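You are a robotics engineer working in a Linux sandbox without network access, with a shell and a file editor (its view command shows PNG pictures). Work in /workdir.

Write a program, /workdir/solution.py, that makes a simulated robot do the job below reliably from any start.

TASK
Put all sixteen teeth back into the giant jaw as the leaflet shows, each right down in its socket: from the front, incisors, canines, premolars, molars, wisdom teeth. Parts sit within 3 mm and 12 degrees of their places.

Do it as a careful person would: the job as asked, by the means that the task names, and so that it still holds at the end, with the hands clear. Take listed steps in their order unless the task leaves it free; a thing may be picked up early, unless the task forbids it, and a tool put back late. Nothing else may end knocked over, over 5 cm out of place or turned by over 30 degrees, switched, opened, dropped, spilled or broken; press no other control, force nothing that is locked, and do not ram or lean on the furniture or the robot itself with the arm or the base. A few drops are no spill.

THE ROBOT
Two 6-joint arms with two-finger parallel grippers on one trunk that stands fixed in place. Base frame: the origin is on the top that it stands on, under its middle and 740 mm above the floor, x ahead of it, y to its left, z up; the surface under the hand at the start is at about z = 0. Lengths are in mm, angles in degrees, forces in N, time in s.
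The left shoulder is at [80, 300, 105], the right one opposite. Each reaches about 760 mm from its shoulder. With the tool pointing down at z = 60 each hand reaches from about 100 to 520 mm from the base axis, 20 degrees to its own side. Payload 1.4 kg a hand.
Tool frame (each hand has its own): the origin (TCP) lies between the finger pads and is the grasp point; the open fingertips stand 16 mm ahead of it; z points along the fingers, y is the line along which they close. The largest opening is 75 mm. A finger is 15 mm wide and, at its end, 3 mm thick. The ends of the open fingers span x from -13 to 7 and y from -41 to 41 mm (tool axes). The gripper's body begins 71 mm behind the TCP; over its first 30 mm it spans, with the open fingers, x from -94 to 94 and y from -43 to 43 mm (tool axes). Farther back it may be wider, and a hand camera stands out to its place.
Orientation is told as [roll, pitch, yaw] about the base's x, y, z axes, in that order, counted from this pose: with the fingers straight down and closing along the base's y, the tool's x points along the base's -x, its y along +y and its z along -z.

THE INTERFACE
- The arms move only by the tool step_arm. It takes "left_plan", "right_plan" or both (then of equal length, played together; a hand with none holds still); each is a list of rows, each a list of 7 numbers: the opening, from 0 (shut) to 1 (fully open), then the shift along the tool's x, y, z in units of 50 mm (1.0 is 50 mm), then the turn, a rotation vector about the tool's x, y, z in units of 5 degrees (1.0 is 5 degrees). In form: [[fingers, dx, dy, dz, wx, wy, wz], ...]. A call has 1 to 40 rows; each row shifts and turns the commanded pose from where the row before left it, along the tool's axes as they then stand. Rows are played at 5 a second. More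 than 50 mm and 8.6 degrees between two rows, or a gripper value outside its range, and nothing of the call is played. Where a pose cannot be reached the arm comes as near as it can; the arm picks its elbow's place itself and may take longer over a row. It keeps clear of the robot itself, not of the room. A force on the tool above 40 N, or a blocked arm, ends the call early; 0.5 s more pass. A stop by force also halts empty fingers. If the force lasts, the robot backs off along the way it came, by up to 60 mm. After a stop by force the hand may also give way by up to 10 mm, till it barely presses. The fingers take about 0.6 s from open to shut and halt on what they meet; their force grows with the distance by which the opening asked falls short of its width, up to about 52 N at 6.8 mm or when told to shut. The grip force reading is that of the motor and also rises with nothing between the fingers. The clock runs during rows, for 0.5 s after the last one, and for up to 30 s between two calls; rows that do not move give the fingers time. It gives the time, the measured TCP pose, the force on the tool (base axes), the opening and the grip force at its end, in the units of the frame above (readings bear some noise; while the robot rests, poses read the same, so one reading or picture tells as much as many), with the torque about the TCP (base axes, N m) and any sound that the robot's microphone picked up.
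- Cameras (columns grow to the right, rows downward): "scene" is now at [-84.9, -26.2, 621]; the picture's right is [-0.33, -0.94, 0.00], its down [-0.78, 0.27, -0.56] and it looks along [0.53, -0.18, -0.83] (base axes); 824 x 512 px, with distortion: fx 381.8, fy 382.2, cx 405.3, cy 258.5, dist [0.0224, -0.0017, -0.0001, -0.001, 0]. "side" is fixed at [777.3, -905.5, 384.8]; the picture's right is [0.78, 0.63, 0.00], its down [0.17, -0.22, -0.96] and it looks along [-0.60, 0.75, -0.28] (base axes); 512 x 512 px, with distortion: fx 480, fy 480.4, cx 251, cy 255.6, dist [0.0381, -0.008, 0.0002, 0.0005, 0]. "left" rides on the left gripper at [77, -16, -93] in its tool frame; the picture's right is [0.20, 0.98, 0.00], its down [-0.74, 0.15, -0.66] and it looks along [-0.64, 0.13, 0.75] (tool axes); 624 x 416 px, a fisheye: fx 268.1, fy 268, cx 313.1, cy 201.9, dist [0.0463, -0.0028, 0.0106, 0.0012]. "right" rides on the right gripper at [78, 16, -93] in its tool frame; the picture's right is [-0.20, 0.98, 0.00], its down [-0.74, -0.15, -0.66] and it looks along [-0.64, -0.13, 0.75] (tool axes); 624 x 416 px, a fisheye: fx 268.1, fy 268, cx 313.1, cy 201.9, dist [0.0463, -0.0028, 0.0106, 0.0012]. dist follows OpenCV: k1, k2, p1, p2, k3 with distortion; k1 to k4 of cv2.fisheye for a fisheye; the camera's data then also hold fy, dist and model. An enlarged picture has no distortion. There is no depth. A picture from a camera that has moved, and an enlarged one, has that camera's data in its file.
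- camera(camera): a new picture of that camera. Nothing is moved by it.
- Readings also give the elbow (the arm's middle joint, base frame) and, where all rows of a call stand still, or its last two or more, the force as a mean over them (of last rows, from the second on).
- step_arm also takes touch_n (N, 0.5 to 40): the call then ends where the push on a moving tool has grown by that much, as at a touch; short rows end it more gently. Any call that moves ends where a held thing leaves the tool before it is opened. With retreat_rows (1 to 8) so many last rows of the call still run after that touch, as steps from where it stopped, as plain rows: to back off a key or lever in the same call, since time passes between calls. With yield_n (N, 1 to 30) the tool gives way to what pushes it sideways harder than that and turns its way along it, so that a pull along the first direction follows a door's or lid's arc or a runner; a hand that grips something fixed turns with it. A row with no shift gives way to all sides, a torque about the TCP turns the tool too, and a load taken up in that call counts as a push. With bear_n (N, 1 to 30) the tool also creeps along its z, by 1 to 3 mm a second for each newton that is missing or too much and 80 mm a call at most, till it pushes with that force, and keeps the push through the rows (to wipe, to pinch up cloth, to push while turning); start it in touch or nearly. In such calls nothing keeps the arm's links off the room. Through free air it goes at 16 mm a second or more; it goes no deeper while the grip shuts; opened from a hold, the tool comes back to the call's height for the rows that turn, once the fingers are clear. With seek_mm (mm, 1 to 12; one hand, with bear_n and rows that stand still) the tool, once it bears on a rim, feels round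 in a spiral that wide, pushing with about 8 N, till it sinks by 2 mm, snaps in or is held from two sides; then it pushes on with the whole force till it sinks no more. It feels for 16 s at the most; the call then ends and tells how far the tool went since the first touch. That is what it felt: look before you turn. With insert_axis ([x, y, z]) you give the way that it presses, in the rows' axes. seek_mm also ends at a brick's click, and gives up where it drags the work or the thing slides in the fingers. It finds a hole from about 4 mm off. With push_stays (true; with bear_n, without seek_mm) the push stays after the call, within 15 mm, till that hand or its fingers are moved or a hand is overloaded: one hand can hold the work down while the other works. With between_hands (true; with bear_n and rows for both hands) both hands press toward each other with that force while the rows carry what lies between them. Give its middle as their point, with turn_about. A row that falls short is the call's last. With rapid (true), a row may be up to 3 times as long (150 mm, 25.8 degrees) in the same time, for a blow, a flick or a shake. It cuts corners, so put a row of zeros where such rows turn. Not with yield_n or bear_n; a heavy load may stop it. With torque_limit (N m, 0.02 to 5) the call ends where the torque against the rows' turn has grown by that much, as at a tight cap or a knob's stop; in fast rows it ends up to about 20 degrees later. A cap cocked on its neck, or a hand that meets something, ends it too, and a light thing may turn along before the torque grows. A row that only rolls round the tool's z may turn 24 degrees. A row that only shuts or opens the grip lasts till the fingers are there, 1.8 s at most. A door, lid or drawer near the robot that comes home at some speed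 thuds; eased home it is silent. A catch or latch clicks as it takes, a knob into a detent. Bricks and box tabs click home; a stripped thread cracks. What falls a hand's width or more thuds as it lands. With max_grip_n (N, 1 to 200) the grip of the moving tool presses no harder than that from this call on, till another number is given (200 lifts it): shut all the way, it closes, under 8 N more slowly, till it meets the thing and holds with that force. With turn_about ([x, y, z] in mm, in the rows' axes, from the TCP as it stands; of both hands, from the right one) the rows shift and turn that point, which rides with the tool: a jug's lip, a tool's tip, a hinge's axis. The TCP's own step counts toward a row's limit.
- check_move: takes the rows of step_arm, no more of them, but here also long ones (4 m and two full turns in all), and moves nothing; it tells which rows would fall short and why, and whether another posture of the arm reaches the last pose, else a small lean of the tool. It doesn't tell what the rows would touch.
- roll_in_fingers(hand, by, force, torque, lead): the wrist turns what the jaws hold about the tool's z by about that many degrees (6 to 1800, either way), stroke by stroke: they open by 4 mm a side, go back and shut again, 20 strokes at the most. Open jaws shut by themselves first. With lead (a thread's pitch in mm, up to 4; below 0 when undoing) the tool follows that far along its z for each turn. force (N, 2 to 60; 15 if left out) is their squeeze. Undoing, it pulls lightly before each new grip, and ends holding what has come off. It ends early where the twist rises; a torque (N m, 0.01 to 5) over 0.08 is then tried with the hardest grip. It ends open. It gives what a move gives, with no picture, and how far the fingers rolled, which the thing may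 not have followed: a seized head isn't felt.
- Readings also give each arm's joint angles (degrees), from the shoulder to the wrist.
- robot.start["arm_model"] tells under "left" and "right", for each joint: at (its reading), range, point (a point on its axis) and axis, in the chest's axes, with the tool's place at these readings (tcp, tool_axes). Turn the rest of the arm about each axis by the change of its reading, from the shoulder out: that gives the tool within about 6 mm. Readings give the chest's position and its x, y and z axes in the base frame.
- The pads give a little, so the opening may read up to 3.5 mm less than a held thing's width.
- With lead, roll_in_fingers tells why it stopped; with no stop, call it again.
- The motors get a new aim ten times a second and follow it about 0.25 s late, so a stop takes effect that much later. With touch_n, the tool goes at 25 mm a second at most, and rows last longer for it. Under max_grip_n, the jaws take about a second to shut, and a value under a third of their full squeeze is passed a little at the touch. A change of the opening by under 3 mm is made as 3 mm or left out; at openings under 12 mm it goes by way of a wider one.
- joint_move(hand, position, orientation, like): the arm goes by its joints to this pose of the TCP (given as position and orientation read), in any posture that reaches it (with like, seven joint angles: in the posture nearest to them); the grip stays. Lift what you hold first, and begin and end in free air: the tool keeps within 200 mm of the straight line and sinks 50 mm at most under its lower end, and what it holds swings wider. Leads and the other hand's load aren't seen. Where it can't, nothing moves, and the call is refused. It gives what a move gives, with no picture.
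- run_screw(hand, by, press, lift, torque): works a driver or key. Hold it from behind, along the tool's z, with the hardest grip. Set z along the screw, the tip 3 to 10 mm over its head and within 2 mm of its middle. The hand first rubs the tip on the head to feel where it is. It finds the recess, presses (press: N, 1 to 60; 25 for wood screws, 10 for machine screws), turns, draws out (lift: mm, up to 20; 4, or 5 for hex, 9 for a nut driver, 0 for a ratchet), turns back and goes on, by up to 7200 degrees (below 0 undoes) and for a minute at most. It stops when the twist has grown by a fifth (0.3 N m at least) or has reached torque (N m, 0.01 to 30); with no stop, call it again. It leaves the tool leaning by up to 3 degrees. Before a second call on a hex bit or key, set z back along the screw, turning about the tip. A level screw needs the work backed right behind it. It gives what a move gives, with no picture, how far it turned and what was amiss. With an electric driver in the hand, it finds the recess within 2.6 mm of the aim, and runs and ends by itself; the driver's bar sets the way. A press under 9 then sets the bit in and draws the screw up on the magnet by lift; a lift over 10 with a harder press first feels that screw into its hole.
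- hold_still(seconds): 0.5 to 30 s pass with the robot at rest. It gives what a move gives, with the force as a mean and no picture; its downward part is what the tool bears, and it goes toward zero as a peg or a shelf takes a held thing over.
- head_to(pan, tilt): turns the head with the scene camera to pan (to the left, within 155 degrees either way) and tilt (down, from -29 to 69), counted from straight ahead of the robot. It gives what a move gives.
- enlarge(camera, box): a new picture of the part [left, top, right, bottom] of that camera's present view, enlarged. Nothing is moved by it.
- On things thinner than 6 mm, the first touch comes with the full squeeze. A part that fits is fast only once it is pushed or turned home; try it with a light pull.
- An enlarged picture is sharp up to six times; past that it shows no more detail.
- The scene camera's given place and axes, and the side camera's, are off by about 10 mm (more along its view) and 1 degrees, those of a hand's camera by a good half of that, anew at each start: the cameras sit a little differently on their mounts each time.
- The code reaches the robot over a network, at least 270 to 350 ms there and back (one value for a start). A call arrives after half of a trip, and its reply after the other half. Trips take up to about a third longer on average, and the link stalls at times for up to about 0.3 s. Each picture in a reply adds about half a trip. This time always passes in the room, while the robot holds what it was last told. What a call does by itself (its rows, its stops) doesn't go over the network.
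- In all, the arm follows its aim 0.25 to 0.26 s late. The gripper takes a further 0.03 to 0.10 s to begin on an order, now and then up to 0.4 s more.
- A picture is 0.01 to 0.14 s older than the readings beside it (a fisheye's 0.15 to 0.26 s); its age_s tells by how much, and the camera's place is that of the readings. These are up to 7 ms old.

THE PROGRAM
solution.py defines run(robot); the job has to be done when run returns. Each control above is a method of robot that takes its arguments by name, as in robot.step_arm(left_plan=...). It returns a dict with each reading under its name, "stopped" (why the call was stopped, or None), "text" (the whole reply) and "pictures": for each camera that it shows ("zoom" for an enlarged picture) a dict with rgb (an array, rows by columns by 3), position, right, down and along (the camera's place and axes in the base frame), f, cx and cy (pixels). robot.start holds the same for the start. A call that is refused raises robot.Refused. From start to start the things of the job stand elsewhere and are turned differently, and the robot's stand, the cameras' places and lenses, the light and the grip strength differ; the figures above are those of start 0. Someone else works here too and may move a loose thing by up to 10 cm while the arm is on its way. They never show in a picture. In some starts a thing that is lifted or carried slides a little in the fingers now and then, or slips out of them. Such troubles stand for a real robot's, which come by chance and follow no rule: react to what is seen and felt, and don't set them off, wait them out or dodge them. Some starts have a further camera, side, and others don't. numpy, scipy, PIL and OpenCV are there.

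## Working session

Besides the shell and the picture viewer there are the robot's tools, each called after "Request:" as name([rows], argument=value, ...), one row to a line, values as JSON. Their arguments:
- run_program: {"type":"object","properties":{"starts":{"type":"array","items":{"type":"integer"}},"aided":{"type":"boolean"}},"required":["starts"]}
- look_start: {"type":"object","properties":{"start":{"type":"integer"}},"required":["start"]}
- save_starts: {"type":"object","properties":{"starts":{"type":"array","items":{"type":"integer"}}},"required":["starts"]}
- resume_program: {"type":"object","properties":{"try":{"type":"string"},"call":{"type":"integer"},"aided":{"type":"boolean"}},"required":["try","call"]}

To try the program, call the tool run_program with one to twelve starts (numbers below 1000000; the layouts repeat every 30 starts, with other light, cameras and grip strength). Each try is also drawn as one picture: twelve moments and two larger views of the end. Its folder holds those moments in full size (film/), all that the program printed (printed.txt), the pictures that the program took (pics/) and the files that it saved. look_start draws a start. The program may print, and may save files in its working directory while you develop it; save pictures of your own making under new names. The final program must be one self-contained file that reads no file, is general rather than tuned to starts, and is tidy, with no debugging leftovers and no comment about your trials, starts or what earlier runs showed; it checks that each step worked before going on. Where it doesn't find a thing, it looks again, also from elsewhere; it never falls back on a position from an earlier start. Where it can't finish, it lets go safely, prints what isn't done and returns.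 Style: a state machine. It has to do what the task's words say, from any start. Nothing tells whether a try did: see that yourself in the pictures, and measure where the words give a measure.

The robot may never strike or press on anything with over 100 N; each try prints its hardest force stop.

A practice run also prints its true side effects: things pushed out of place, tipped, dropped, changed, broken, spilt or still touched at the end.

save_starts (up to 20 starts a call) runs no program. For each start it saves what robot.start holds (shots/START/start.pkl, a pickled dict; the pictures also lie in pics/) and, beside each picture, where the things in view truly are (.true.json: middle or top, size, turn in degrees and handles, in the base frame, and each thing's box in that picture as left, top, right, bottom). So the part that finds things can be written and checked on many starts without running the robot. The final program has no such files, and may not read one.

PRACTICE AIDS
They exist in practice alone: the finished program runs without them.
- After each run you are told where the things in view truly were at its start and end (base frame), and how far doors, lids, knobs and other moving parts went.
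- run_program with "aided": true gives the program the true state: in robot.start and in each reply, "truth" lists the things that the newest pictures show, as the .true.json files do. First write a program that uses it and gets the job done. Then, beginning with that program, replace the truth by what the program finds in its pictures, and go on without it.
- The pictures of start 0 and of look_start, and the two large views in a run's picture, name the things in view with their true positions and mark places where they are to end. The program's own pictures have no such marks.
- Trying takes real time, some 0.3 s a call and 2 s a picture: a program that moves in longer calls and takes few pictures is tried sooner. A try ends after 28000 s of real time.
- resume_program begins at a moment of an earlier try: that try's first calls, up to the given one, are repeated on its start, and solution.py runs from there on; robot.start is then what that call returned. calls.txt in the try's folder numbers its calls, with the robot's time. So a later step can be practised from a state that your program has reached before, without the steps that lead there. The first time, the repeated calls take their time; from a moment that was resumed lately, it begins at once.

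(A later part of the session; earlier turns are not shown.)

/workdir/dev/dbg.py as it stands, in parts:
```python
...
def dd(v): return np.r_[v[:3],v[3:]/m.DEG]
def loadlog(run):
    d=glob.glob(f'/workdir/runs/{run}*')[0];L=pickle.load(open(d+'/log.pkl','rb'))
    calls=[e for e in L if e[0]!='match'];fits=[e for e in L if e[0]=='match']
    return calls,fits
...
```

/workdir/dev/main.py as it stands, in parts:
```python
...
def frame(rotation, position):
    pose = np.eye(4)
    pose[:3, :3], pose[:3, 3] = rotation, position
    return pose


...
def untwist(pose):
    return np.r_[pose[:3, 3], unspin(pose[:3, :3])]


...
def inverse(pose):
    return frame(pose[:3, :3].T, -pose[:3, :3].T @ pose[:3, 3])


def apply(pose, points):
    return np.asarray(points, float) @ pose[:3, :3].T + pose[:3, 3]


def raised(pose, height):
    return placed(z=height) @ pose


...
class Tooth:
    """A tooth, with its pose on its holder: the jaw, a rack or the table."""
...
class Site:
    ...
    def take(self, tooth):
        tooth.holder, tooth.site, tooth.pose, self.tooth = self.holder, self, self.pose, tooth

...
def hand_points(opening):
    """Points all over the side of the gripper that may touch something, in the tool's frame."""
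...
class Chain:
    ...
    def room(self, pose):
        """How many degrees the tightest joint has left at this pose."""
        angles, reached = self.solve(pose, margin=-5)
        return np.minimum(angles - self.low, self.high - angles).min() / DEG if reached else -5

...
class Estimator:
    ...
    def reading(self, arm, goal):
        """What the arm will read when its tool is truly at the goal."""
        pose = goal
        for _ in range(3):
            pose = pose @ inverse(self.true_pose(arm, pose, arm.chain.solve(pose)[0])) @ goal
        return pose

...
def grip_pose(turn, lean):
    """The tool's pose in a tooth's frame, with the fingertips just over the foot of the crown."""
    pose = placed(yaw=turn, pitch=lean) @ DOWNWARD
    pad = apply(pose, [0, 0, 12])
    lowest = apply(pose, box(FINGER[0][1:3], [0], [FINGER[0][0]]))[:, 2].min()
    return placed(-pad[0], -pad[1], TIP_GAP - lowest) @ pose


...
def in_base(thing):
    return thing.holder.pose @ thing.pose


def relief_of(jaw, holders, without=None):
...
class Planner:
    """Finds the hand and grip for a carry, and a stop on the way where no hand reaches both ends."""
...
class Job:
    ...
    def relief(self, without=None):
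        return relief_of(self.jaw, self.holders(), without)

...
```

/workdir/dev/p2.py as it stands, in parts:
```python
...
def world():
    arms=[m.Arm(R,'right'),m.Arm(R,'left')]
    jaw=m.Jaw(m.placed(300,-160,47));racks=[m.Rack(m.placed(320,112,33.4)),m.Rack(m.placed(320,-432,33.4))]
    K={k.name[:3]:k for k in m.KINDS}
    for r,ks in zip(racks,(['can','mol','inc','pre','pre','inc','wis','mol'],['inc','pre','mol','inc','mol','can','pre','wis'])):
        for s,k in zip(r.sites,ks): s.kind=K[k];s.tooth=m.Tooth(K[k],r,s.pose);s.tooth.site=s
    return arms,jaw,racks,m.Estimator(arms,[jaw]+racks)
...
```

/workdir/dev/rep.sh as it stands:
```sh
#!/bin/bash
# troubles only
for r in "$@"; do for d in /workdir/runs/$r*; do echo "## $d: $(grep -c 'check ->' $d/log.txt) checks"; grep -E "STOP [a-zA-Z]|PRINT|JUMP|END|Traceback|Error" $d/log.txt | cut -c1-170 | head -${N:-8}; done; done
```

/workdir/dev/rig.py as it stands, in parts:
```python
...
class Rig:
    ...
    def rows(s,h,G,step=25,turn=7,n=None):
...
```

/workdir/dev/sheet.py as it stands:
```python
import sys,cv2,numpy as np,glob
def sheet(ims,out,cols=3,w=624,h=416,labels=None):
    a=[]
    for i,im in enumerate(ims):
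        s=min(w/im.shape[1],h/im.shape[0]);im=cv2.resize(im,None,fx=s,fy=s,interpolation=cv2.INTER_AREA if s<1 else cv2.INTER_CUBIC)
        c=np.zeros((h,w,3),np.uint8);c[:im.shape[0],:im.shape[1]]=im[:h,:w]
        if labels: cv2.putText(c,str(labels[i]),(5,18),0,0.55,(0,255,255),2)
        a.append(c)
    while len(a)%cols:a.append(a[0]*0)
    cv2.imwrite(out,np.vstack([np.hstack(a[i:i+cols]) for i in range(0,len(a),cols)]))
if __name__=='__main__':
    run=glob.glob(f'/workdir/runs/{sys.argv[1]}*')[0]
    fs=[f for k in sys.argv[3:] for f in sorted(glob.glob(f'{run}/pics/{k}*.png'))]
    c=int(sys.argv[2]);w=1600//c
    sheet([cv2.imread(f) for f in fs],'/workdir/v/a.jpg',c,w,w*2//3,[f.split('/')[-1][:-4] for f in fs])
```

```bash
cd /workdir/dev; ./rep.sh 012; for s in 1 2 5 7; do grep -B3 -E "PRINT" ../runs/012_start$s/log.txt | grep -v "play\|glide" | cut -c1-170; done; grep -h "calibrate ->" ../runs/012_start[146]/log.txt | cut -c40-330; grep -h whiteness ../runs/012*/log.txt | awk '{print $NF}' | sort -n | tr '\n' ' '
```

```text
## /workdir/runs/012_start1: 13 checks
[  60  119.4] PRINT Trouble: the incisor was not seen in its place
[ 189  350.6]       play r 3 pos [ 235.1 -200.3   66.7] lag [-2.6 -1.   9.7] F [0.7, 0.0, 0.4] w 21.0 23.0 STOP stopped in row 3 (right hand): the force on the tool chang
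[ 195  364.3]       JUMP right [288.7  32.2 127.4] lag [ 1.8 -0.9 -0.7] None
[ 353  625.9] PRINT Trouble: the premolar was not seen in its place
[ 527  935.0] END real 874
## /workdir/runs/012_start2: 16 checks
[  59  115.1] PRINT Trouble: the incisor was not seen in its place
[ 556  968.5] END real 888
## /workdir/runs/012_start4: 16 checks
[ 502  880.6] END real 809
## /workdir/runs/012_start5: 17 checks
[  54  111.7] PRINT Trouble: the incisor was not seen in its place
[ 582 1018.7] END real 921
## /workdir/runs/012_start6: 16 checks
[ 502  890.5] END real 797
## /workdir/runs/012_start7: 16 checks
[  57  114.1] PRINT Trouble: the incisor was not seen in its place
[ 159  293.8] PRINT Trouble: the incisor was not seen in its place
[ 552  970.7] PRINT Trouble: the rack was not recognised
[ 591 1044.6] END real 926
[  60  119.4]    locate: sup 0.98 n 340 d [ 0.3   0.14  0.15  0.05  0.06 -0.05] sd [0.7 0.8 0.8 0.2 0.2 0.2] -> [0.1 0.1 0.1 0.1 0.1 0. ] 0.2s
[  60  119.4]    see_standing: sup 0.97 n 57 d [-0.04  0.53  0.22 -0.16  0.06 -0.14] sd [0.7 0.7 4.  1.5 1.5 3. ] -> [0.5 0.2 0.7 0.9 1.3 2.3] 0.1s
[  60  119.4]    whiteness 0.74
[  60  119.4] PRINT Trouble: the incisor was not seen in its place
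--
[ 353  625.9]    locate: sup 0.89 n 369 d [ 0.02 -0.19 -0.27  0.01 -0.07 -0.02] sd [0.8 0.8 0.8 0.2 0.2 0.2] -> [0.1 0.1 0.1 0.1 0.1 0. ] 0.2s
[ 353  625.9]    see_standing: sup 0.93 n 54 d [ 0.33  0.43  0.56 -0.35 -0.23 -0.3 ] sd [0.7 0.7 4.  1.5 1.5 3. ] -> [0.4 0.2 0.7 1.1 1.4 2.3] 0.1s
[ 353  625.9]    whiteness 0.84
[ 353  625.9] PRINT Trouble: the premolar was not seen in its place
[  59  115.1]    locate: sup 0.96 n 302 d [ 0.01  0.16 -0.06  0.01  0.02  0.06] sd [0.7 0.7 0.7 0.2 0.2 0.2] -> [0.1 0.1 0.1 0.1 0.1 0. ] 0.0s
[  59  115.1]    see_standing: sup 0.95 n 49 d [ 0.32 -0.09 -0.02 -0.24 -0.03  0.33] sd [0.7 0.7 4.  1.5 1.5 3. ] -> [0.5 0.2 0.7 0.9 1.4 2.3] 0.1s
[  59  115.1]    whiteness 0.73
[  59  115.1] PRINT Trouble: the incisor was not seen in its place
[  54  111.7]    locate: sup 0.98 n 324 d [-0.07 -0.04  0.    0.05  0.06 -0.02] sd [0.7 0.8 0.7 0.2 0.2 0.2] -> [0.1 0.1 0.1 0.1 0.1 0. ] 0.2s
[  54  111.7]    see_standing: sup 0.97 n 52 d [-0.01  0.14  0.33 -0.12  0.07 -0.25] sd [0.7 0.7 4.  1.5 1.5 3. ] -> [0.5 0.2 0.7 0.9 1.4 2.4] 0.1s
[  54  111.7]    whiteness 0.65
[  54  111.7] PRINT Trouble: the incisor was not seen in its place
[  57  114.1]    locate: sup 0.98 n 306 d [ 0.23 -0.6   0.08  0.02  0.02 -0.11] sd [0.7 0.8 0.8 0.2 0.2 0.2] -> [0.1 0.1 0.1 0.1 0.1 0. ] 0.2s
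[  57  114.1]    see_standing: sup 0.97 n 48 d [-0.02 -0.32 -0.05  0.21  0.13 -0.08] sd [0.7 0.7 4.  1.5 1.5 3. ] -> [0.5 0.2 0.8 0.9 1.3 2.4] 0.1s
[  57  114.1]    whiteness 0.74
[  57  114.1] PRINT Trouble: the incisor was not seen in its place
--
[ 159  293.8]    locate: sup 0.92 n 333 d [0.95 0.5  0.01 0.05 0.01 0.09] sd [0.8 0.8 0.8 0.2 0.2 0.2] -> [0.1 0.1 0.2 0.1 0.1 0. ] 0.2s
[ 159  293.8]    see_standing: sup 0.93 n 51 d [-0.18 -0.4  -0.16  0.07 -0.06 -0.37] sd [0.7 0.7 4.  1.5 1.5 3. ] -> [0.6 0.2 0.6 0.9 1.4 2.3] 0.1s
[ 159  293.8]    whiteness 0.8
[ 159  293.8] PRINT Trouble: the incisor was not seen in its place
--
[ 552  970.7]    locate: sup 0.25 n 486 d [ 1.46 -0.58 -0.94 -0.18 -0.07 -0.06] sd [0.5 0.5 0.5 0.1 0.2 0.1] -> [0.2 0.2 0.3 0.1 0.1 0.1] 0.0s
[ 552  970.7] PRINT Trouble: the rack was not recognised
[([296.6, -162.1, 47.1], np.float64(0.1)), ([312.1, -434.6, 33.4], np.float64(0.0)), ([313.9, 115.2, 33.3], np.float64(0.3))][array([-0.7, -0.4,  1. ,  0.5,  0.8,  2.4]), array([-1.3,  0.6,  0.2,  2. , -0.1, -1.1])]
[([299.8, -161.8, 47.0], np.float64(0.2)), ([318.9, -436.2, 33.5], np.float64(0.1)), ([324.9, 114.4, 33.5], np.float64(0.4))][array([ 0.2, -0. ,  0.4, -0.3,  1.2, -1.6]), array([-0.5,  0. ,  0.2, -1.2, -1. , -0.7])]
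[([318.2, -160.9, 47.4], np.float64(-0.2)), ([334.0, 113.6, 33.5], np.float64(-0.6)), ([339.1, -432.4, 33.3], np.float64(-0.3))][array([ 0.3, -0.5,  0. , -4.8,  0.2, -0.8]), array([-0.3,  0.4, -0.6, -2.2,  0.6,  1.4])]
0.65 0.73 0.74 0.74 0.8 0.84 0.86 0.87 0.88 0.93 0.93 0.94 0.94 0.94 0.95 0.95 0.95 0.96 0.96 0.96 0.96 0.96 0.97 0.97 0.97 
```

```bash
cd /workdir/dev; for s in 1 2 4 5 6 7; do grep -h "=====" ../runs/012_start$s/log.txt | sed -E 's/.*=========== (...).*\] (r|l)[a-z]* turn (-?[0-9]+) lean ([0-9]+)/\1:\2\3\/\4/' | tr '\n' ' '; echo; done; python - <<'E'
import cv2,glob
from sheet import sheet
fs=['012_start1/ov/0060','012_start1/ov/0353','012_start2/ov/0059','012_start5/ov/0054','012_start7/ov/0159','012_start7/ov/0552']
sheet([cv2.imread(f'/workdir/runs/{f}.jpg') for f in fs],'/workdir/v/a.jpg',3,520,520)
E
```

```text
inc:r180/10 inc:r180/15 inc:r-0/10 inc:r180/15 can:r-0/10 can:r180/10 pre:r-0/10 pre:r180/10 pre:r-0/10 pre:l-0/5 mol:r-0/10 mol:r180/10 mol:r-0/10 mol:l-0/0 wis:r180/25 
inc:r180/10 inc:r180/15 inc:r-0/10 inc:r180/15 can:r-0/10 can:r180/10 pre:r-0/10 pre:r180/10 pre:r-0/10 pre:l-0/10 pre:r180/10 mol:r-0/10 mol:r180/10 mol:r-0/10 mol:l180/15 wis:r-0/15 wis:r180/25 
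inc:r180/10 inc:r180/15 inc:r-0/10 inc:r180/15 can:r-0/10 can:r180/10 pre:r-0/10 pre:r180/10 pre:r-0/10 pre:r180/25 mol:r-0/10 mol:r180/10 mol:r-0/10 mol:l-0/10 mol:r180/10 wis:r180/25 
inc:r180/10 inc:r180/15 inc:r-0/10 inc:r180/15 can:r-0/10 can:r180/10 pre:r-0/10 pre:r180/10 pre:r-0/10 pre:l-0/10 pre:r180/10 mol:r-0/10 mol:r180/10 mol:r-0/10 mol:l-0/10 mol:r180/10 wis:r-0/20 wis:r180/25 
inc:r180/10 inc:r180/20 inc:r-0/10 inc:r180/20 can:r-0/10 can:r180/10 pre:r-0/10 pre:r180/15 pre:r-0/10 mol:r-0/10 mol:r180/15 mol:r-0/10 mol:l-0/10 mol:r180/15 wis:r-0/20 wis:r180/25 
inc:r180/10 inc:r180/20 inc:r-0/10 inc:l-0/15 can:r-0/10 can:r180/10 pre:r-0/10 pre:r180/15 pre:r-0/10 pre:l-0/10 pre:r180/15 mol:r-0/10 mol:r180/15 mol:r-0/10 mol:l-0/10 mol:r180/15 wis:r-0/15 wis:r180/25 wis:r180/25 
```

View /workdir/v/a.jpg

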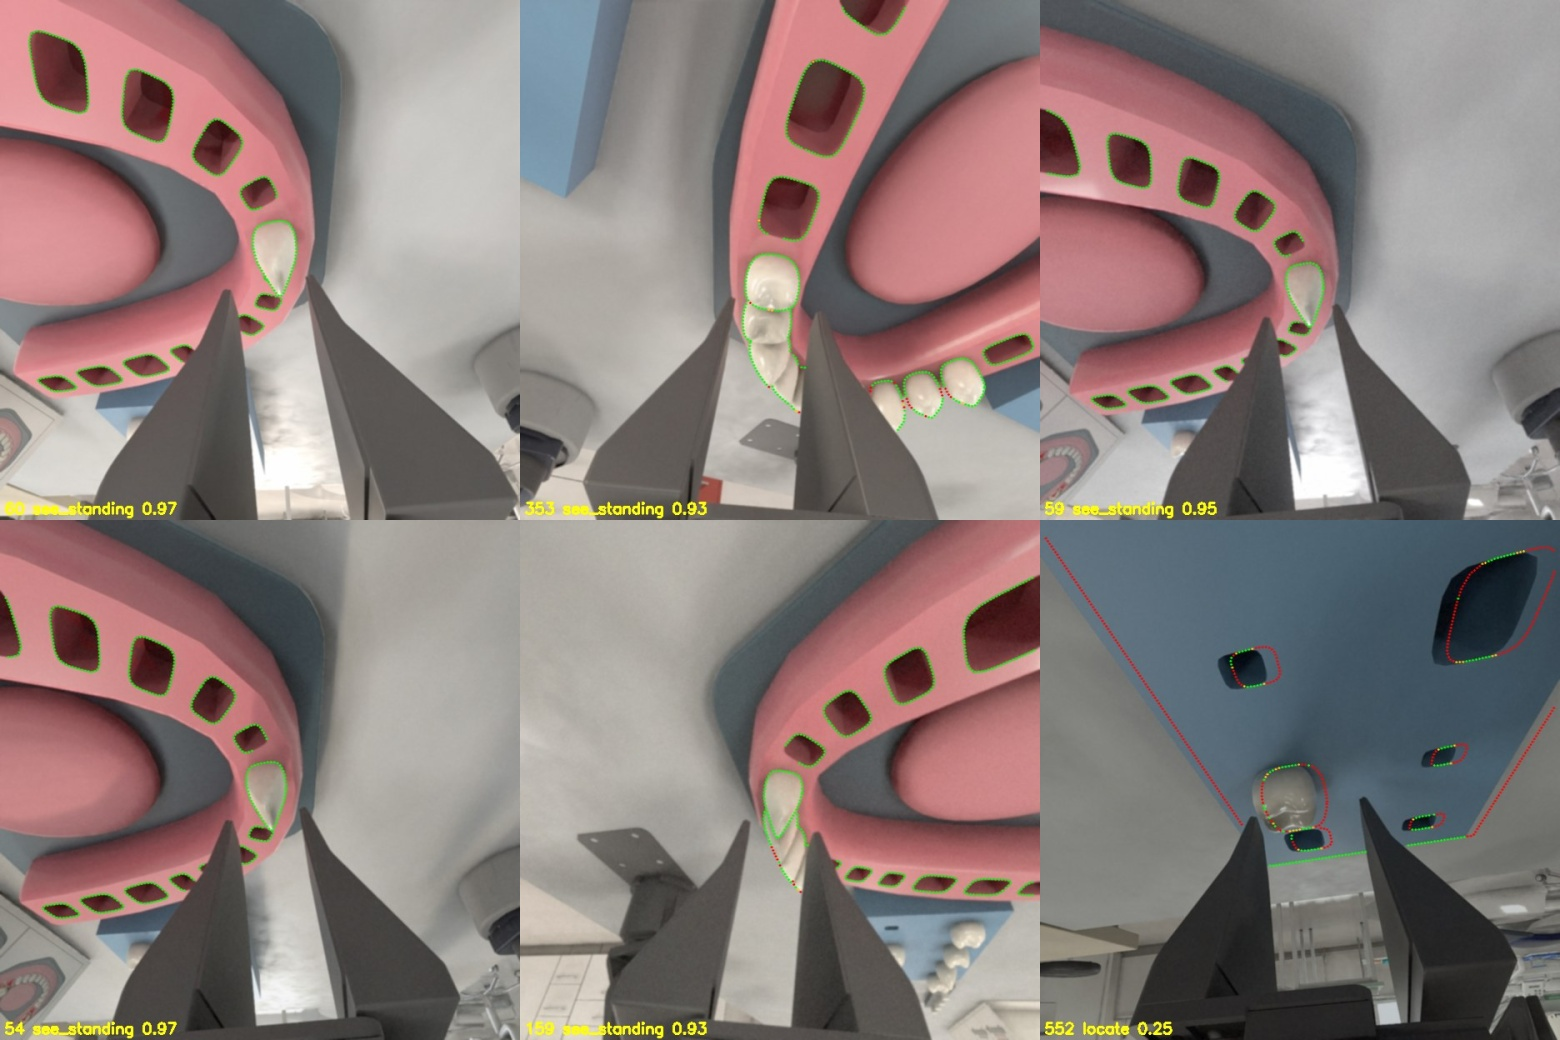

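```bash
cd /workdir/dev; grep -E "^\[ 5(4[5-9]|5[0-9]|6[0-4]) " ../runs/012_start7/log.txt | cut -c1-175 | head -32; cat > p3.py <<'E'
from p2 import *
def table(t,places,arms,P):
  for nm,pl in places:
    for a in arms:
      for turn in (0,180):
        o=[]
        for lean in (0,-5,-10,-15,-20,-25):
            g=m.in_base(pl)@m.grip_pose(turn,lean);r=P.estimator.reading(a,g)
            o.append('%3d/%3d'%(min(9,P.relief.gap(m.apply(g,m.hand_points(42)))),min(a.chain.room(r),a.chain.room(m.raised(r,34)))))
        if any(not x.endswith('-5') for x in o):print(nm.ljust(6),a.name[0],'%3d'%turn,' '.join(o))
arms,jaw,racks,est=world()
t=racks[1].sites[7].tooth
for r in racks:
  for s in r.sites:
    if s.kind is not m.WISDOM:s.tooth=None
for s in jaw.sites[:14]: s.take(m.Tooth(s.kind,jaw,s.pose))
P=m.Planner(est,arms,m.relief_of(jaw,[jaw]+racks,t),t)
table(t,(('tooth',t),('R8',jaw.sites[14]),('L8',jaw.sites[15])),arms,P)
E
python p3.py
```

```text
[ 545  959.0]       play r 4 pos [ 372.2 -255.    62.1] lag [ 0.2 -1.  -3. ] F [-0.8, -0.5, 0.7] w 35.9 0.0 
[ 546  961.3]       play r 7 pos [ 372.  -254.6   81.8] lag [-0.  -0.6 -7.3] F [-0.6, 0.2, -0.1] w 35.9 0.1 
[ 546  961.3]     glide 1 calls, off [-0.2  0.4 -4.2] 0.5 
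[ 546  961.3] insert -> check 0.1s 
[ 547  961.3]    locate: sup 0.97 n 180 d [-0.23  0.04 -0.03 -0.01 -0.    0.  ] sd [0.8 0.7 0.9 0.3 0.3 0.2] -> [0.3 0.2 0.7 0.3 0.3 0.2] 0.1s
[ 547  961.3]    see_standing: sup 0.86 n 43 d [-0.05  0.13 -0.15  0.12 -0.05  0.49] sd [0.7 0.7 4.  1.5 1.5 3. ] -> [0.6 0.2 0.5 1.3 1.4 1.5] 0.1s
[ 547  961.3] check -> choose 0.3s seat [-0.05  0.13 -0.15  0.12 -0.05  0.49] TRUE wisdo [375.0, -253.0, 44.0] yaw -7.0 tilt 0 foot 21.0
[ 547  961.3] choose -> approach 0.3s =========== wisdom tooth [363. 149.  33.] -> [391. -58.  46.] right turn 180 lean 25
[ 548  967.0]       play r 19 pos [362.9 118.3  72. ] lag [ 3.  -2.3 -3.7] F [4.0, 4.5, 1.0] w 42.9 0.0 
[ 549  967.0]    locate: sup 0.97 n 416 d [-9.51  1.12  3.81  0.26 -0.2   0.34] sd [1.1 1.1 1.1 0.3 0.3 0.3] -> [0.1 0.2 0.2 0.1 0.1 0.1] 0.2s
[ 549  967.0]    see_standing: sup 0.85 n 56 d [ 0.11 -0.07  0.05  0.07  0.26 -0.49] sd [1.  1.  0.5 1.  1.  3. ] -> [0.5 0.2 0.4 0.9 0.9 1.8] 0.1s
[ 550  969.3]       play r 3 pos [356.3 120.7  64.9] lag [ 2.4 -1.8 -8.5] F [0.7, 1.0, 0.2] w 42.9 0.0 
[ 551  970.7]       play r 3 pos [348.8 123.4  65.6] lag [ 1.  -0.2 -7.6] F [3.9, 4.0, 1.8] w 42.9 0.1 
[ 551  970.7]     glide 2 calls, off [-1.4  1.8 -0. ] 0.6 
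[ 552  970.7]    locate: sup 0.25 n 486 d [ 1.46 -0.58 -0.94 -0.18 -0.07 -0.06] sd [0.5 0.5 0.5 0.1 0.2 0.1] -> [0.2 0.2 0.3 0.1 0.1 0.1] 0.0s
[ 552  970.7] PRINT Trouble: the rack was not recognised
[ 555  973.8]       play r 3 pos [348.4 122.1  63.8] lag [ 0.6 -1.5 -9.4] F [0.3, -0.1, 0.3] w 52.0 0.0 
[ 556  976.6]       play r 10 pos [347.3 123.9 101.2] lag [-0.6  0.2 -7.1] F [-1.7, -2.5, -0.8] w 52.0 0.1 
[ 556  976.6]     glide 1 calls, off [-1.2  1.7  2.3] 1.1 
[ 557  984.9]       play r 30 pos [ 170.  -588.9  147.1] lag [ 0.   1.1 -2.9] F [-0.6, 1.2, -1.8] w 52.0 0.0 
[ 559  984.9] recover -> choose 0.1s 
[ 559  984.9] choose -> approach 0.2s =========== wisdom tooth [363. 149.  33.] -> [391. -59.  46.] right turn 180 lean 25
[ 560  994.0]       play r 30 pos [350.9 119.1  74.3] lag [-0.2 -2.3 -4.9] F [-2.4, -3.8, -1.4] w 43.2 0.1 
[ 561  994.0]    locate: sup 0.97 n 496 d [-2.64  0.06  1.54  0.15 -0.08  0.03] sd [1.1 1.1 1.1 0.3 0.3 0.3] -> [0.1 0.1 0.1 0.1 0.1 0.1] 0.2s
[ 561  994.0]    see_standing: sup 0.86 n 62 d [ 0.06  0.03  0.03  0.08  0.19 -0.4 ] sd [1.  1.  0.5 1.  1.  3. ] -> [0.5 0.2 0.4 0.9 0.9 1.5] 0.1s
[ 562  996.4]       play r 4 pos [355.6 122.4  67.9] lag [-0.1 -1.6 -0.9] F [-0.9, -1.1, 0.0] w 43.2 0.1 
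[ 562  996.4]     glide 1 calls, off [0.1 1.3 3.9] 0.6 
[ 563  996.4]    locate: sup 0.97 n 479 d [ 0.64 -0.88  0.18  0.01 -0.05 -0.13] sd [0.4 0.4 0.4 0.1 0.1 0.1] -> [0.1 0.1 0.1 0.1 0.1 0.1] 0.0s
[ 563  996.4]    see_standing: sup 0.84 n 65 d [ 0.06  0.09  0.01  0.1   0.2  -0.18] sd [1.  1.  0.5 1.  1.  3. ] -> [0.5 0.2 0.3 0.9 0.9 1.6] 0.1s
[ 564  998.5]       play r 3 pos [356.6 123.7  58.3] lag [ 0.2  0.5 -2.8] F [3.1, 4.6, 0.7] w 43.2 0.1 
tooth  r   0   3/ 21   3/ 21   3/ 21   3/ 22   3/ 22   3/ 21
tooth  r 180   3/ 21   3/ 20   3/ 18   3/ 16   3/ 14   3/ 10
R8     r   0 -80/ 14 -56/ 20 -32/ 26  -1/ 31   3/ 37   3/ 42
L8     r 180 -80/  6 -56/ 13 -32/ 19  -1/ 26   3/ 32   3/ 38
L8     l   0 -72/ -1 -95/ -5 -128/ -5 -145/ -5 -171/ -5 -189/ -5
L8     l 180 -80/ -5 -56/ -5 -32/ -5  -1/  0   3/  8   3/ 14
```

```bash
cd /workdir/dev; cat > t2.py <<'E'
from dbg import *
import sys
for d in sorted(glob.glob(f'/workdir/runs/{sys.argv[1]}*')):
    run=d.split('/')[-1];C,F=loadlog(run);rows=[]
    for e in F:
        a=e[1];n=a['n'];ch=dd(m.untwist(m.inverse(a['pose'])@e[2]['pose']))
        if a['who']=='see_held' and e[2]['support']>.55 and (np.linalg.norm(ch[:3])>2.5 or np.linalg.norm(ch[3:])>5): print(run,n,'HELD',ch,round(e[2]['support'],2))
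        if a['who']=='locate' and n>31 and C[n-1][0]=='step_arm':
            arm=C[n][1]['camera'];p=C[n][2]['pictures']['zoom']
            def cam(k):
                from scipy.spatial.transform import Rotation as Ro
                r=C[k][2];return m.frame(Ro.from_euler('xyz',r[arm+'_orientation'],degrees=True).as_matrix(),r[arm+'_position'])@m.DOWNWARD
            rows.append((n,arm,m.apply(m.inverse(cam(n-1)),p['position']),ch,np.sqrt(np.diag(a['cov']))[:3],e[2]['support']))
    for arm in ('left','right'):
        R=[r for r in rows if r[1]==arm]
        if not R:continue
        med=np.median([r[2] for r in R],axis=0);mv=np.array([np.linalg.norm(r[2]-med) for r in R]);inn=np.array([np.linalg.norm(r[3][:3]) for r in R])
        print(run,arm,len(R),'moved pct',np.percentile(mv,[50,90,100]),'innov',np.percentile(inn,[50,90,100]),'minsup',round(min(r[5] for r in R),2))
        for r,a,b in zip(R,mv,inn):
            if a>1.5 or b>4.5:print('     ',r[0],'moved',round(a,1),r[3],r[4])
E
python t2.py 012; python -c "
from dbg import *
C,F=loadlog('012_start7');print({k:v for k,v in C[549][2]['pictures']['zoom'].items() if k!='rgb'});print(C[549][2]['text']);print(C[548][2]['right_joint angles'],C[551][2]['right_joint angles'],C[560][2]['right_joint angles'],C[562][2]['right_joint angles'])"
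```

```text
012_start1 left 14 moved pct [0.53 0.81 0.88] innov [0.93 1.96 3.15] minsup 0.78
012_start1 right 67 moved pct [0.51 0.82 1.26] innov [0.57 1.39 7.49] minsup 0.83
      69 moved 0.2 [ 3.4  -1.69  6.46  1.16  0.6  -0.51] [7.28 5.16 2.79]
012_start2 324 HELD [ 2.1   0.47 -2.41  0.21  0.25 -0.83] 0.76
012_start2 327 HELD [ 2.2   0.42 -2.54 -0.37  1.03 -1.78] 0.78
012_start2 left 11 moved pct [0.71 0.95 1.02] innov [0.8  3.56 5.  ] minsup 0.88
      475 moved 0.5 [-4.9  -0.34  0.93  0.07 -0.19  0.06] [1.52 1.49 1.79]
012_start2 right 77 moved pct [0.44 0.74 1.09] innov [ 0.53  1.2  10.1 ] minsup 0.79
      68 moved 1.1 [4.92 6.27 6.21 1.09 0.42 0.68] [7.2  5.21 2.73]
012_start4 left 5 moved pct [0.18 0.45 0.54] innov [1.4  2.07 2.14] minsup 0.91
012_start4 right 75 moved pct [0.38 0.61 1.68] innov [0.48 1.01 7.74] minsup 0.78
      56 moved 1.7 [-6.06 -2.39  4.18  0.87  0.21 -0.39] [6.99 5.23 2.74]
012_start5 left 10 moved pct [0.2  0.34 0.4 ] innov [1.33 4.97 6.31] minsup 0.92
      303 moved 0.3 [-1.26 -1.6  -4.37 -0.02  0.51 -0.21] [1.69 1.48 1.7 ]
      317 moved 0.1 [ 2.2   0.61  5.89 -0.1  -0.15 -0.1 ] [1.38 1.16 1.65]
012_start5 right 80 moved pct [0.32 0.57 0.84] innov [ 0.52  0.93 13.88] minsup 0.83
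      63 moved 0.3 [-13.07   2.72   3.8    0.68  -0.23   0.47] [6.87 5.26 2.61]
012_start6 left 5 moved pct [0.43 0.62 0.75] innov [1.07 2.07 2.33] minsup 0.95
012_start6 right 76 moved pct [0.43 0.66 1.32] innov [0.59 1.28 7.29] minsup 0.81
      59 moved 0.5 [3.75 0.05 6.26 1.17 0.16 0.55] [7.34 5.19 2.67]
      473 moved 0.5 [-1.72 -2.18  3.72  0.27 -0.28 -0.56] [1.13 1.14 1.11]
012_start7 274 HELD [-1.79  0.04 -1.74  0.52 -0.12 -0.7 ] 0.85
012_start7 575 HELD [-3.41  0.21 -2.57  0.13 -1.69  2.41] 0.82
012_start7 575 HELD [-3.73  0.24 -2.81  0.11 -1.81  2.52] 0.84
012_start7 579 HELD [-3.01  0.2  -2.49  0.09 -1.69  2.01] 0.74
012_start7 579 HELD [-3.26  0.22 -2.66  0.1  -1.82  2.24] 0.75
012_start7 left 16 moved pct [0.29 0.5  1.28] innov [1.06 1.98 3.05] minsup 0.88
012_start7 right 77 moved pct [0.41 0.62 1.92] innov [ 0.59  1.29 10.31] minsup 0.25
      66 moved 0.3 [4.31 4.21 3.5  0.67 0.15 0.59] [7.3  5.22 2.65]
      292 moved 1.9 [-0.07  0.33 -0.12  0.03  0.05 -0.12] [1.16 1.16 1.11]
      549 moved 1.1 [-9.51  1.12  3.81  0.26 -0.2   0.34] [1.12 1.13 1.11]
{'position': array([346.9,  12.6, 131.2]), 'right': array([-0.97,  0.21,  0.12]), 'down': array([0.2 , 0.45, 0.87]), 'along': array([ 0.13,  0.87, -0.48]), 'f': 402.4, 'cx': 312.1, 'cy': 410.3, 'age_s': 0.174}
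1.50 times; it has an f, cx and cy of its own
[52.1, 57.2, 0.0, 31.4, 75.5, 75.6, -34.0] [53.7, 53.2, 0.0, 40.4, 70.1, 75.7, -33.5] [53.3, 53.0, 0.0, 38.9, 71.8, 75.8, -33.0] [53.1, 54.0, 0.0, 38.5, 70.7, 75.8, -33.3]
```

```bash
cd /workdir/dev; wc -l src/*.py wrap.py; cat src/a_geometry.py src/b_shapes.py
```

```text
   95 src/a_geometry.py
   87 src/b_shapes.py
  220 src/c_vision.py
  117 src/d_things.py
  258 src/e_arm.py
   86 src/f_survey.py
   94 src/g_plan.py
  326 src/h_job.py
   91 wrap.py
 1374 total
"""Puts the sixteen teeth from their racks back into the giant jaw, in the leaflet's order.

The head camera finds the jaw, the racks and the kind of each tooth. The hand cameras then match
the outlines of known shapes to the picture, which tells where a hand truly is, how a tooth lies in
the fingers and whether it sits right down. Lengths are in mm; poses are 4 x 4 matrices.
"""
import itertools
from collections import namedtuple

import cv2
import numpy as np
from scipy.optimize import linear_sum_assignment
from scipy.spatial.transform import Rotation

# ---------------------------------------------------------------------------------------- geometry

DEG = np.pi / 180
UP = np.array([0.0, 0.0, 1.0])


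def frame(rotation, position):
    pose = np.eye(4)
    pose[:3, :3], pose[:3, 3] = rotation, position
    return pose


def spin(vector):
    return cv2.Rodrigues(np.asarray(vector, float))[0]


def unspin(rotation):
    return Rotation.from_matrix(rotation).as_rotvec()


def twist(vector):
    """The pose made of a shift (mm) and a rotation vector (rad)."""
    return frame(spin(vector[3:]), vector[:3])


def untwist(pose):
    return np.r_[pose[:3, 3], unspin(pose[:3, :3])]


def placed(x=0.0, y=0.0, z=0.0, yaw=0.0, pitch=0.0):
    return frame(spin([0, 0, yaw * DEG]) @ spin([0, pitch * DEG, 0]), [x, y, z])


def inverse(pose):
    return frame(pose[:3, :3].T, -pose[:3, :3].T @ pose[:3, 3])


def apply(pose, points):
    return np.asarray(points, float) @ pose[:3, :3].T + pose[:3, 3]


def raised(pose, height):
    return placed(z=height) @ pose


def heading(pose):
    """The turn about the vertical, in degrees, judged by the pose's y axis."""
    return np.arctan2(-pose[0, 1], pose[1, 1]) / DEG


def tilt(pose):
    return np.arccos(np.clip(pose[2, 2], -1, 1)) / DEG


def apart(first, second):
    """The distance (mm) and the angle (degrees) between two poses."""
    change = untwist(inverse(first) @ second)
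    return np.linalg.norm(change[:3]), np.linalg.norm(change[3:]) / DEG


def spread(shift, turn):
    """A pose's covariance from its standard deviations in mm and degrees."""
    return np.diag(np.r_[np.ones(3) * shift, np.ones(3) * turn * DEG] ** 2)


def carried(covariance, pose):
    """The covariance of a frame that stands at this pose in an uncertain frame."""
    back = inverse(pose)
    turn, lever = back[:3, :3], np.cross(np.eye(3), back[:3, 3])
    change = np.block([[turn, lever @ turn], [np.zeros((3, 3)), turn]])
    return change @ covariance @ change.T


def jacobian(function, at, step=1e-5):
    base = function(at)
    return np.array([function(at + step * unit) - base for unit in np.eye(len(at))]).T / step


DOWNWARD = placed(pitch=180)


# ------------------------------------------------------------------------------------------ shapes

# A convex piece of a thing: its corner points, how its edge shows in a picture (None: it only
# hides what lies behind it) and how far, in mm, it may be from where the model has it.
Part = namedtuple('Part', 'points look slack')


def ring(z, a, b, power, count=32):
    """A rounded rectangle with the half sizes a and b at the height z."""
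    angle = np.arange(count) * 2 * np.pi / count
    cos, sin = np.cos(angle), np.sin(angle)
    radius = (np.abs(cos) ** power + np.abs(sin) ** power) ** (-1 / power)
    return np.c_[a * cos * radius, b * sin * radius, np.full(count, float(z))]


def box(xs, ys, zs):
    return np.array(list(itertools.product(xs, ys, zs)), float)


ROOT = 26.0
CROWN_LEVELS = np.array([0, .1, .25, .42, .6, .75, .9, 1])
ROOT_LEVELS = np.array([0, -9, -16, -22, -25, -ROOT])


class Kind:
    """A kind of tooth. Its origin is the foot of the crown; x runs along the arch, z up."""

    def __init__(self, name, height, crown_x, crown_y, crown_power, root_x, root_y, root_power, hole):
        self.name, self.height, self.hole = name, height, hole
        self.size = 2 * np.array([max(crown_x), max(crown_y)])
        self.waist = height * CROWN_LEVELS[np.argmax(crown_y)]
        powers = np.interp(CROWN_LEVELS, [0, .6, 1], crown_power)
        self.rings = [ring(*row) for row in zip(height * CROWN_LEVELS, crown_x, crown_y, powers)]
        self.crown = np.vstack(self.rings)
        powers = np.interp(ROOT_LEVELS, [-ROOT, -9], root_power)
        self.root = np.vstack([ring(*row) for row in zip(ROOT_LEVELS, root_x, root_y, powers)])
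        self.points = np.vstack([self.crown, self.root])


INCISOR = Kind('incisor', 28, [7.2, 7.5, 7.8, 8.1, 8.3, 8.55, 8.4, 6.6], [7.9, 8.5, 8.55, 7.65, 5.5, 4.1, 2.2, .3],
               [2.95, 3.1, 2.8], [4.6, 4.6, 3.7, 2.5, 1.8, 1], [5.55, 5.65, 4.55, 3.1, 2.1, 1.15], [2.3, 4.2],
               (5.1, 6.1))
CANINE = Kind('canine', 33, [8.55, 9.25, 9.8, 10.15, 9.6, 7.8, 3.15, .4], [10.1, 10.95, 11.1, 10.2, 7.9, 5.35, 2.15, .5],
              [2.5, 2.5, 1.9], [5.55, 5.6, 4.45, 3, 2.1, 1.05], [7.65, 7.65, 6.15, 4.25, 2.85, 1.7], [2.3, 4.2],
              (6.3, 8.1))
PREMOLAR = Kind('premolar', 24, [9.1, 9.85, 10.4, 10.55, 10.25, 8.2, 3.55, .3],
                [10.55, 11.35, 11.9, 12.05, 11.7, 11, 9.55, 5.9], [2.5, 2.45, 2.6],
                [6.55, 6.5, 5.2, 3.6, 2.55, 1.75], [8.2, 8.2, 6.6, 4.55, 3.3, 1.9], [2.3, 4.2], (7, 8.7))
MOLAR = Kind('molar', 22, [14.4, 15.55, 16.25, 16.45, 16.05, 14.15, 10.85, 6.3],
             [13.2, 14.25, 14.85, 15, 14.35, 12.7, 10.2, 6.65], [2.95, 3.15, 7.4],
             [12.1, 11.85, 10.65, 9.1, 8.1, 7.5], [10.1, 10.25, 8.6, 6, 4.25, 2.55], [4.7, 4.7], (12.45, 10.8))
WISDOM = Kind('wisdom tooth', 20, [12.2, 13.15, 13.75, 14, 13.5, 12, 8.95, 5.4],
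              [11.85, 12.8, 13.35, 13.5, 13, 11.35, 9.05, 6.3], [2.95, 3.05, 8.7],
              [9.85, 9.75, 7.65, 5.1, 3.6, 2.3], [8.8, 8.85, 7.1, 4.9, 3.25, 1.65], [2.3, 4.2], (10.25, 9.25))
KINDS = (INCISOR, CANINE, PREMOLAR, MOLAR, WISDOM)

# One half of the arch from the front: kind, place and turn of each socket. The jaw's origin is in
# the middle of the arch at the height of the gum, with x towards the throat.
ARCH = ((INCISOR, -77.8, 9.8, 7), (INCISOR, -72.5, 28.7, 24), (CANINE, -60.2, 45.5, 47),
        (PREMOLAR, -41.3, 58.9, 62), (PREMOLAR, -19.8, 68.9, 68), (MOLAR, 8.35, 78.6, 73),
        (MOLAR, 43.0, 87.5, 78), (WISDOM, 75.7, 93.4, 82))
GUM_HEIGHT = 47.0

# A rack's origin is in the middle of its top, with y along its long side.
RACK_HEIGHT = 33.4
RACK_HALF = (65.9, 112.0)
RACK_HOLES = tuple(itertools.product((-33, 33), (-84, -28, 28, 84)))

# Sections of a finger in the tool's frame: z, the span in x, and the span in y from the pad outwards.
FINGER = ((16, -4.1, 6.6, 0.3, 2.95), (-11.3, -29.5, 6.7, 1.07, 7.9), (-62, -95, 6.7, 8, 29.2))
FULL_OPENING = 75.0


def finger_pieces(opening, side):
    sections = [box((x0, x1), (side * (opening / 2 + y0), side * (opening / 2 + y1)), [z])
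                for z, x0, x1, y0, y1 in FINGER]
    return [np.vstack(pair) for pair in zip(sections, sections[1:])]


def moved(pose, parts):
    return [part._replace(points=apply(pose, part.points)) for part in parts]


def covers(parts):
    return [part._replace(look=None) for part in parts]
```

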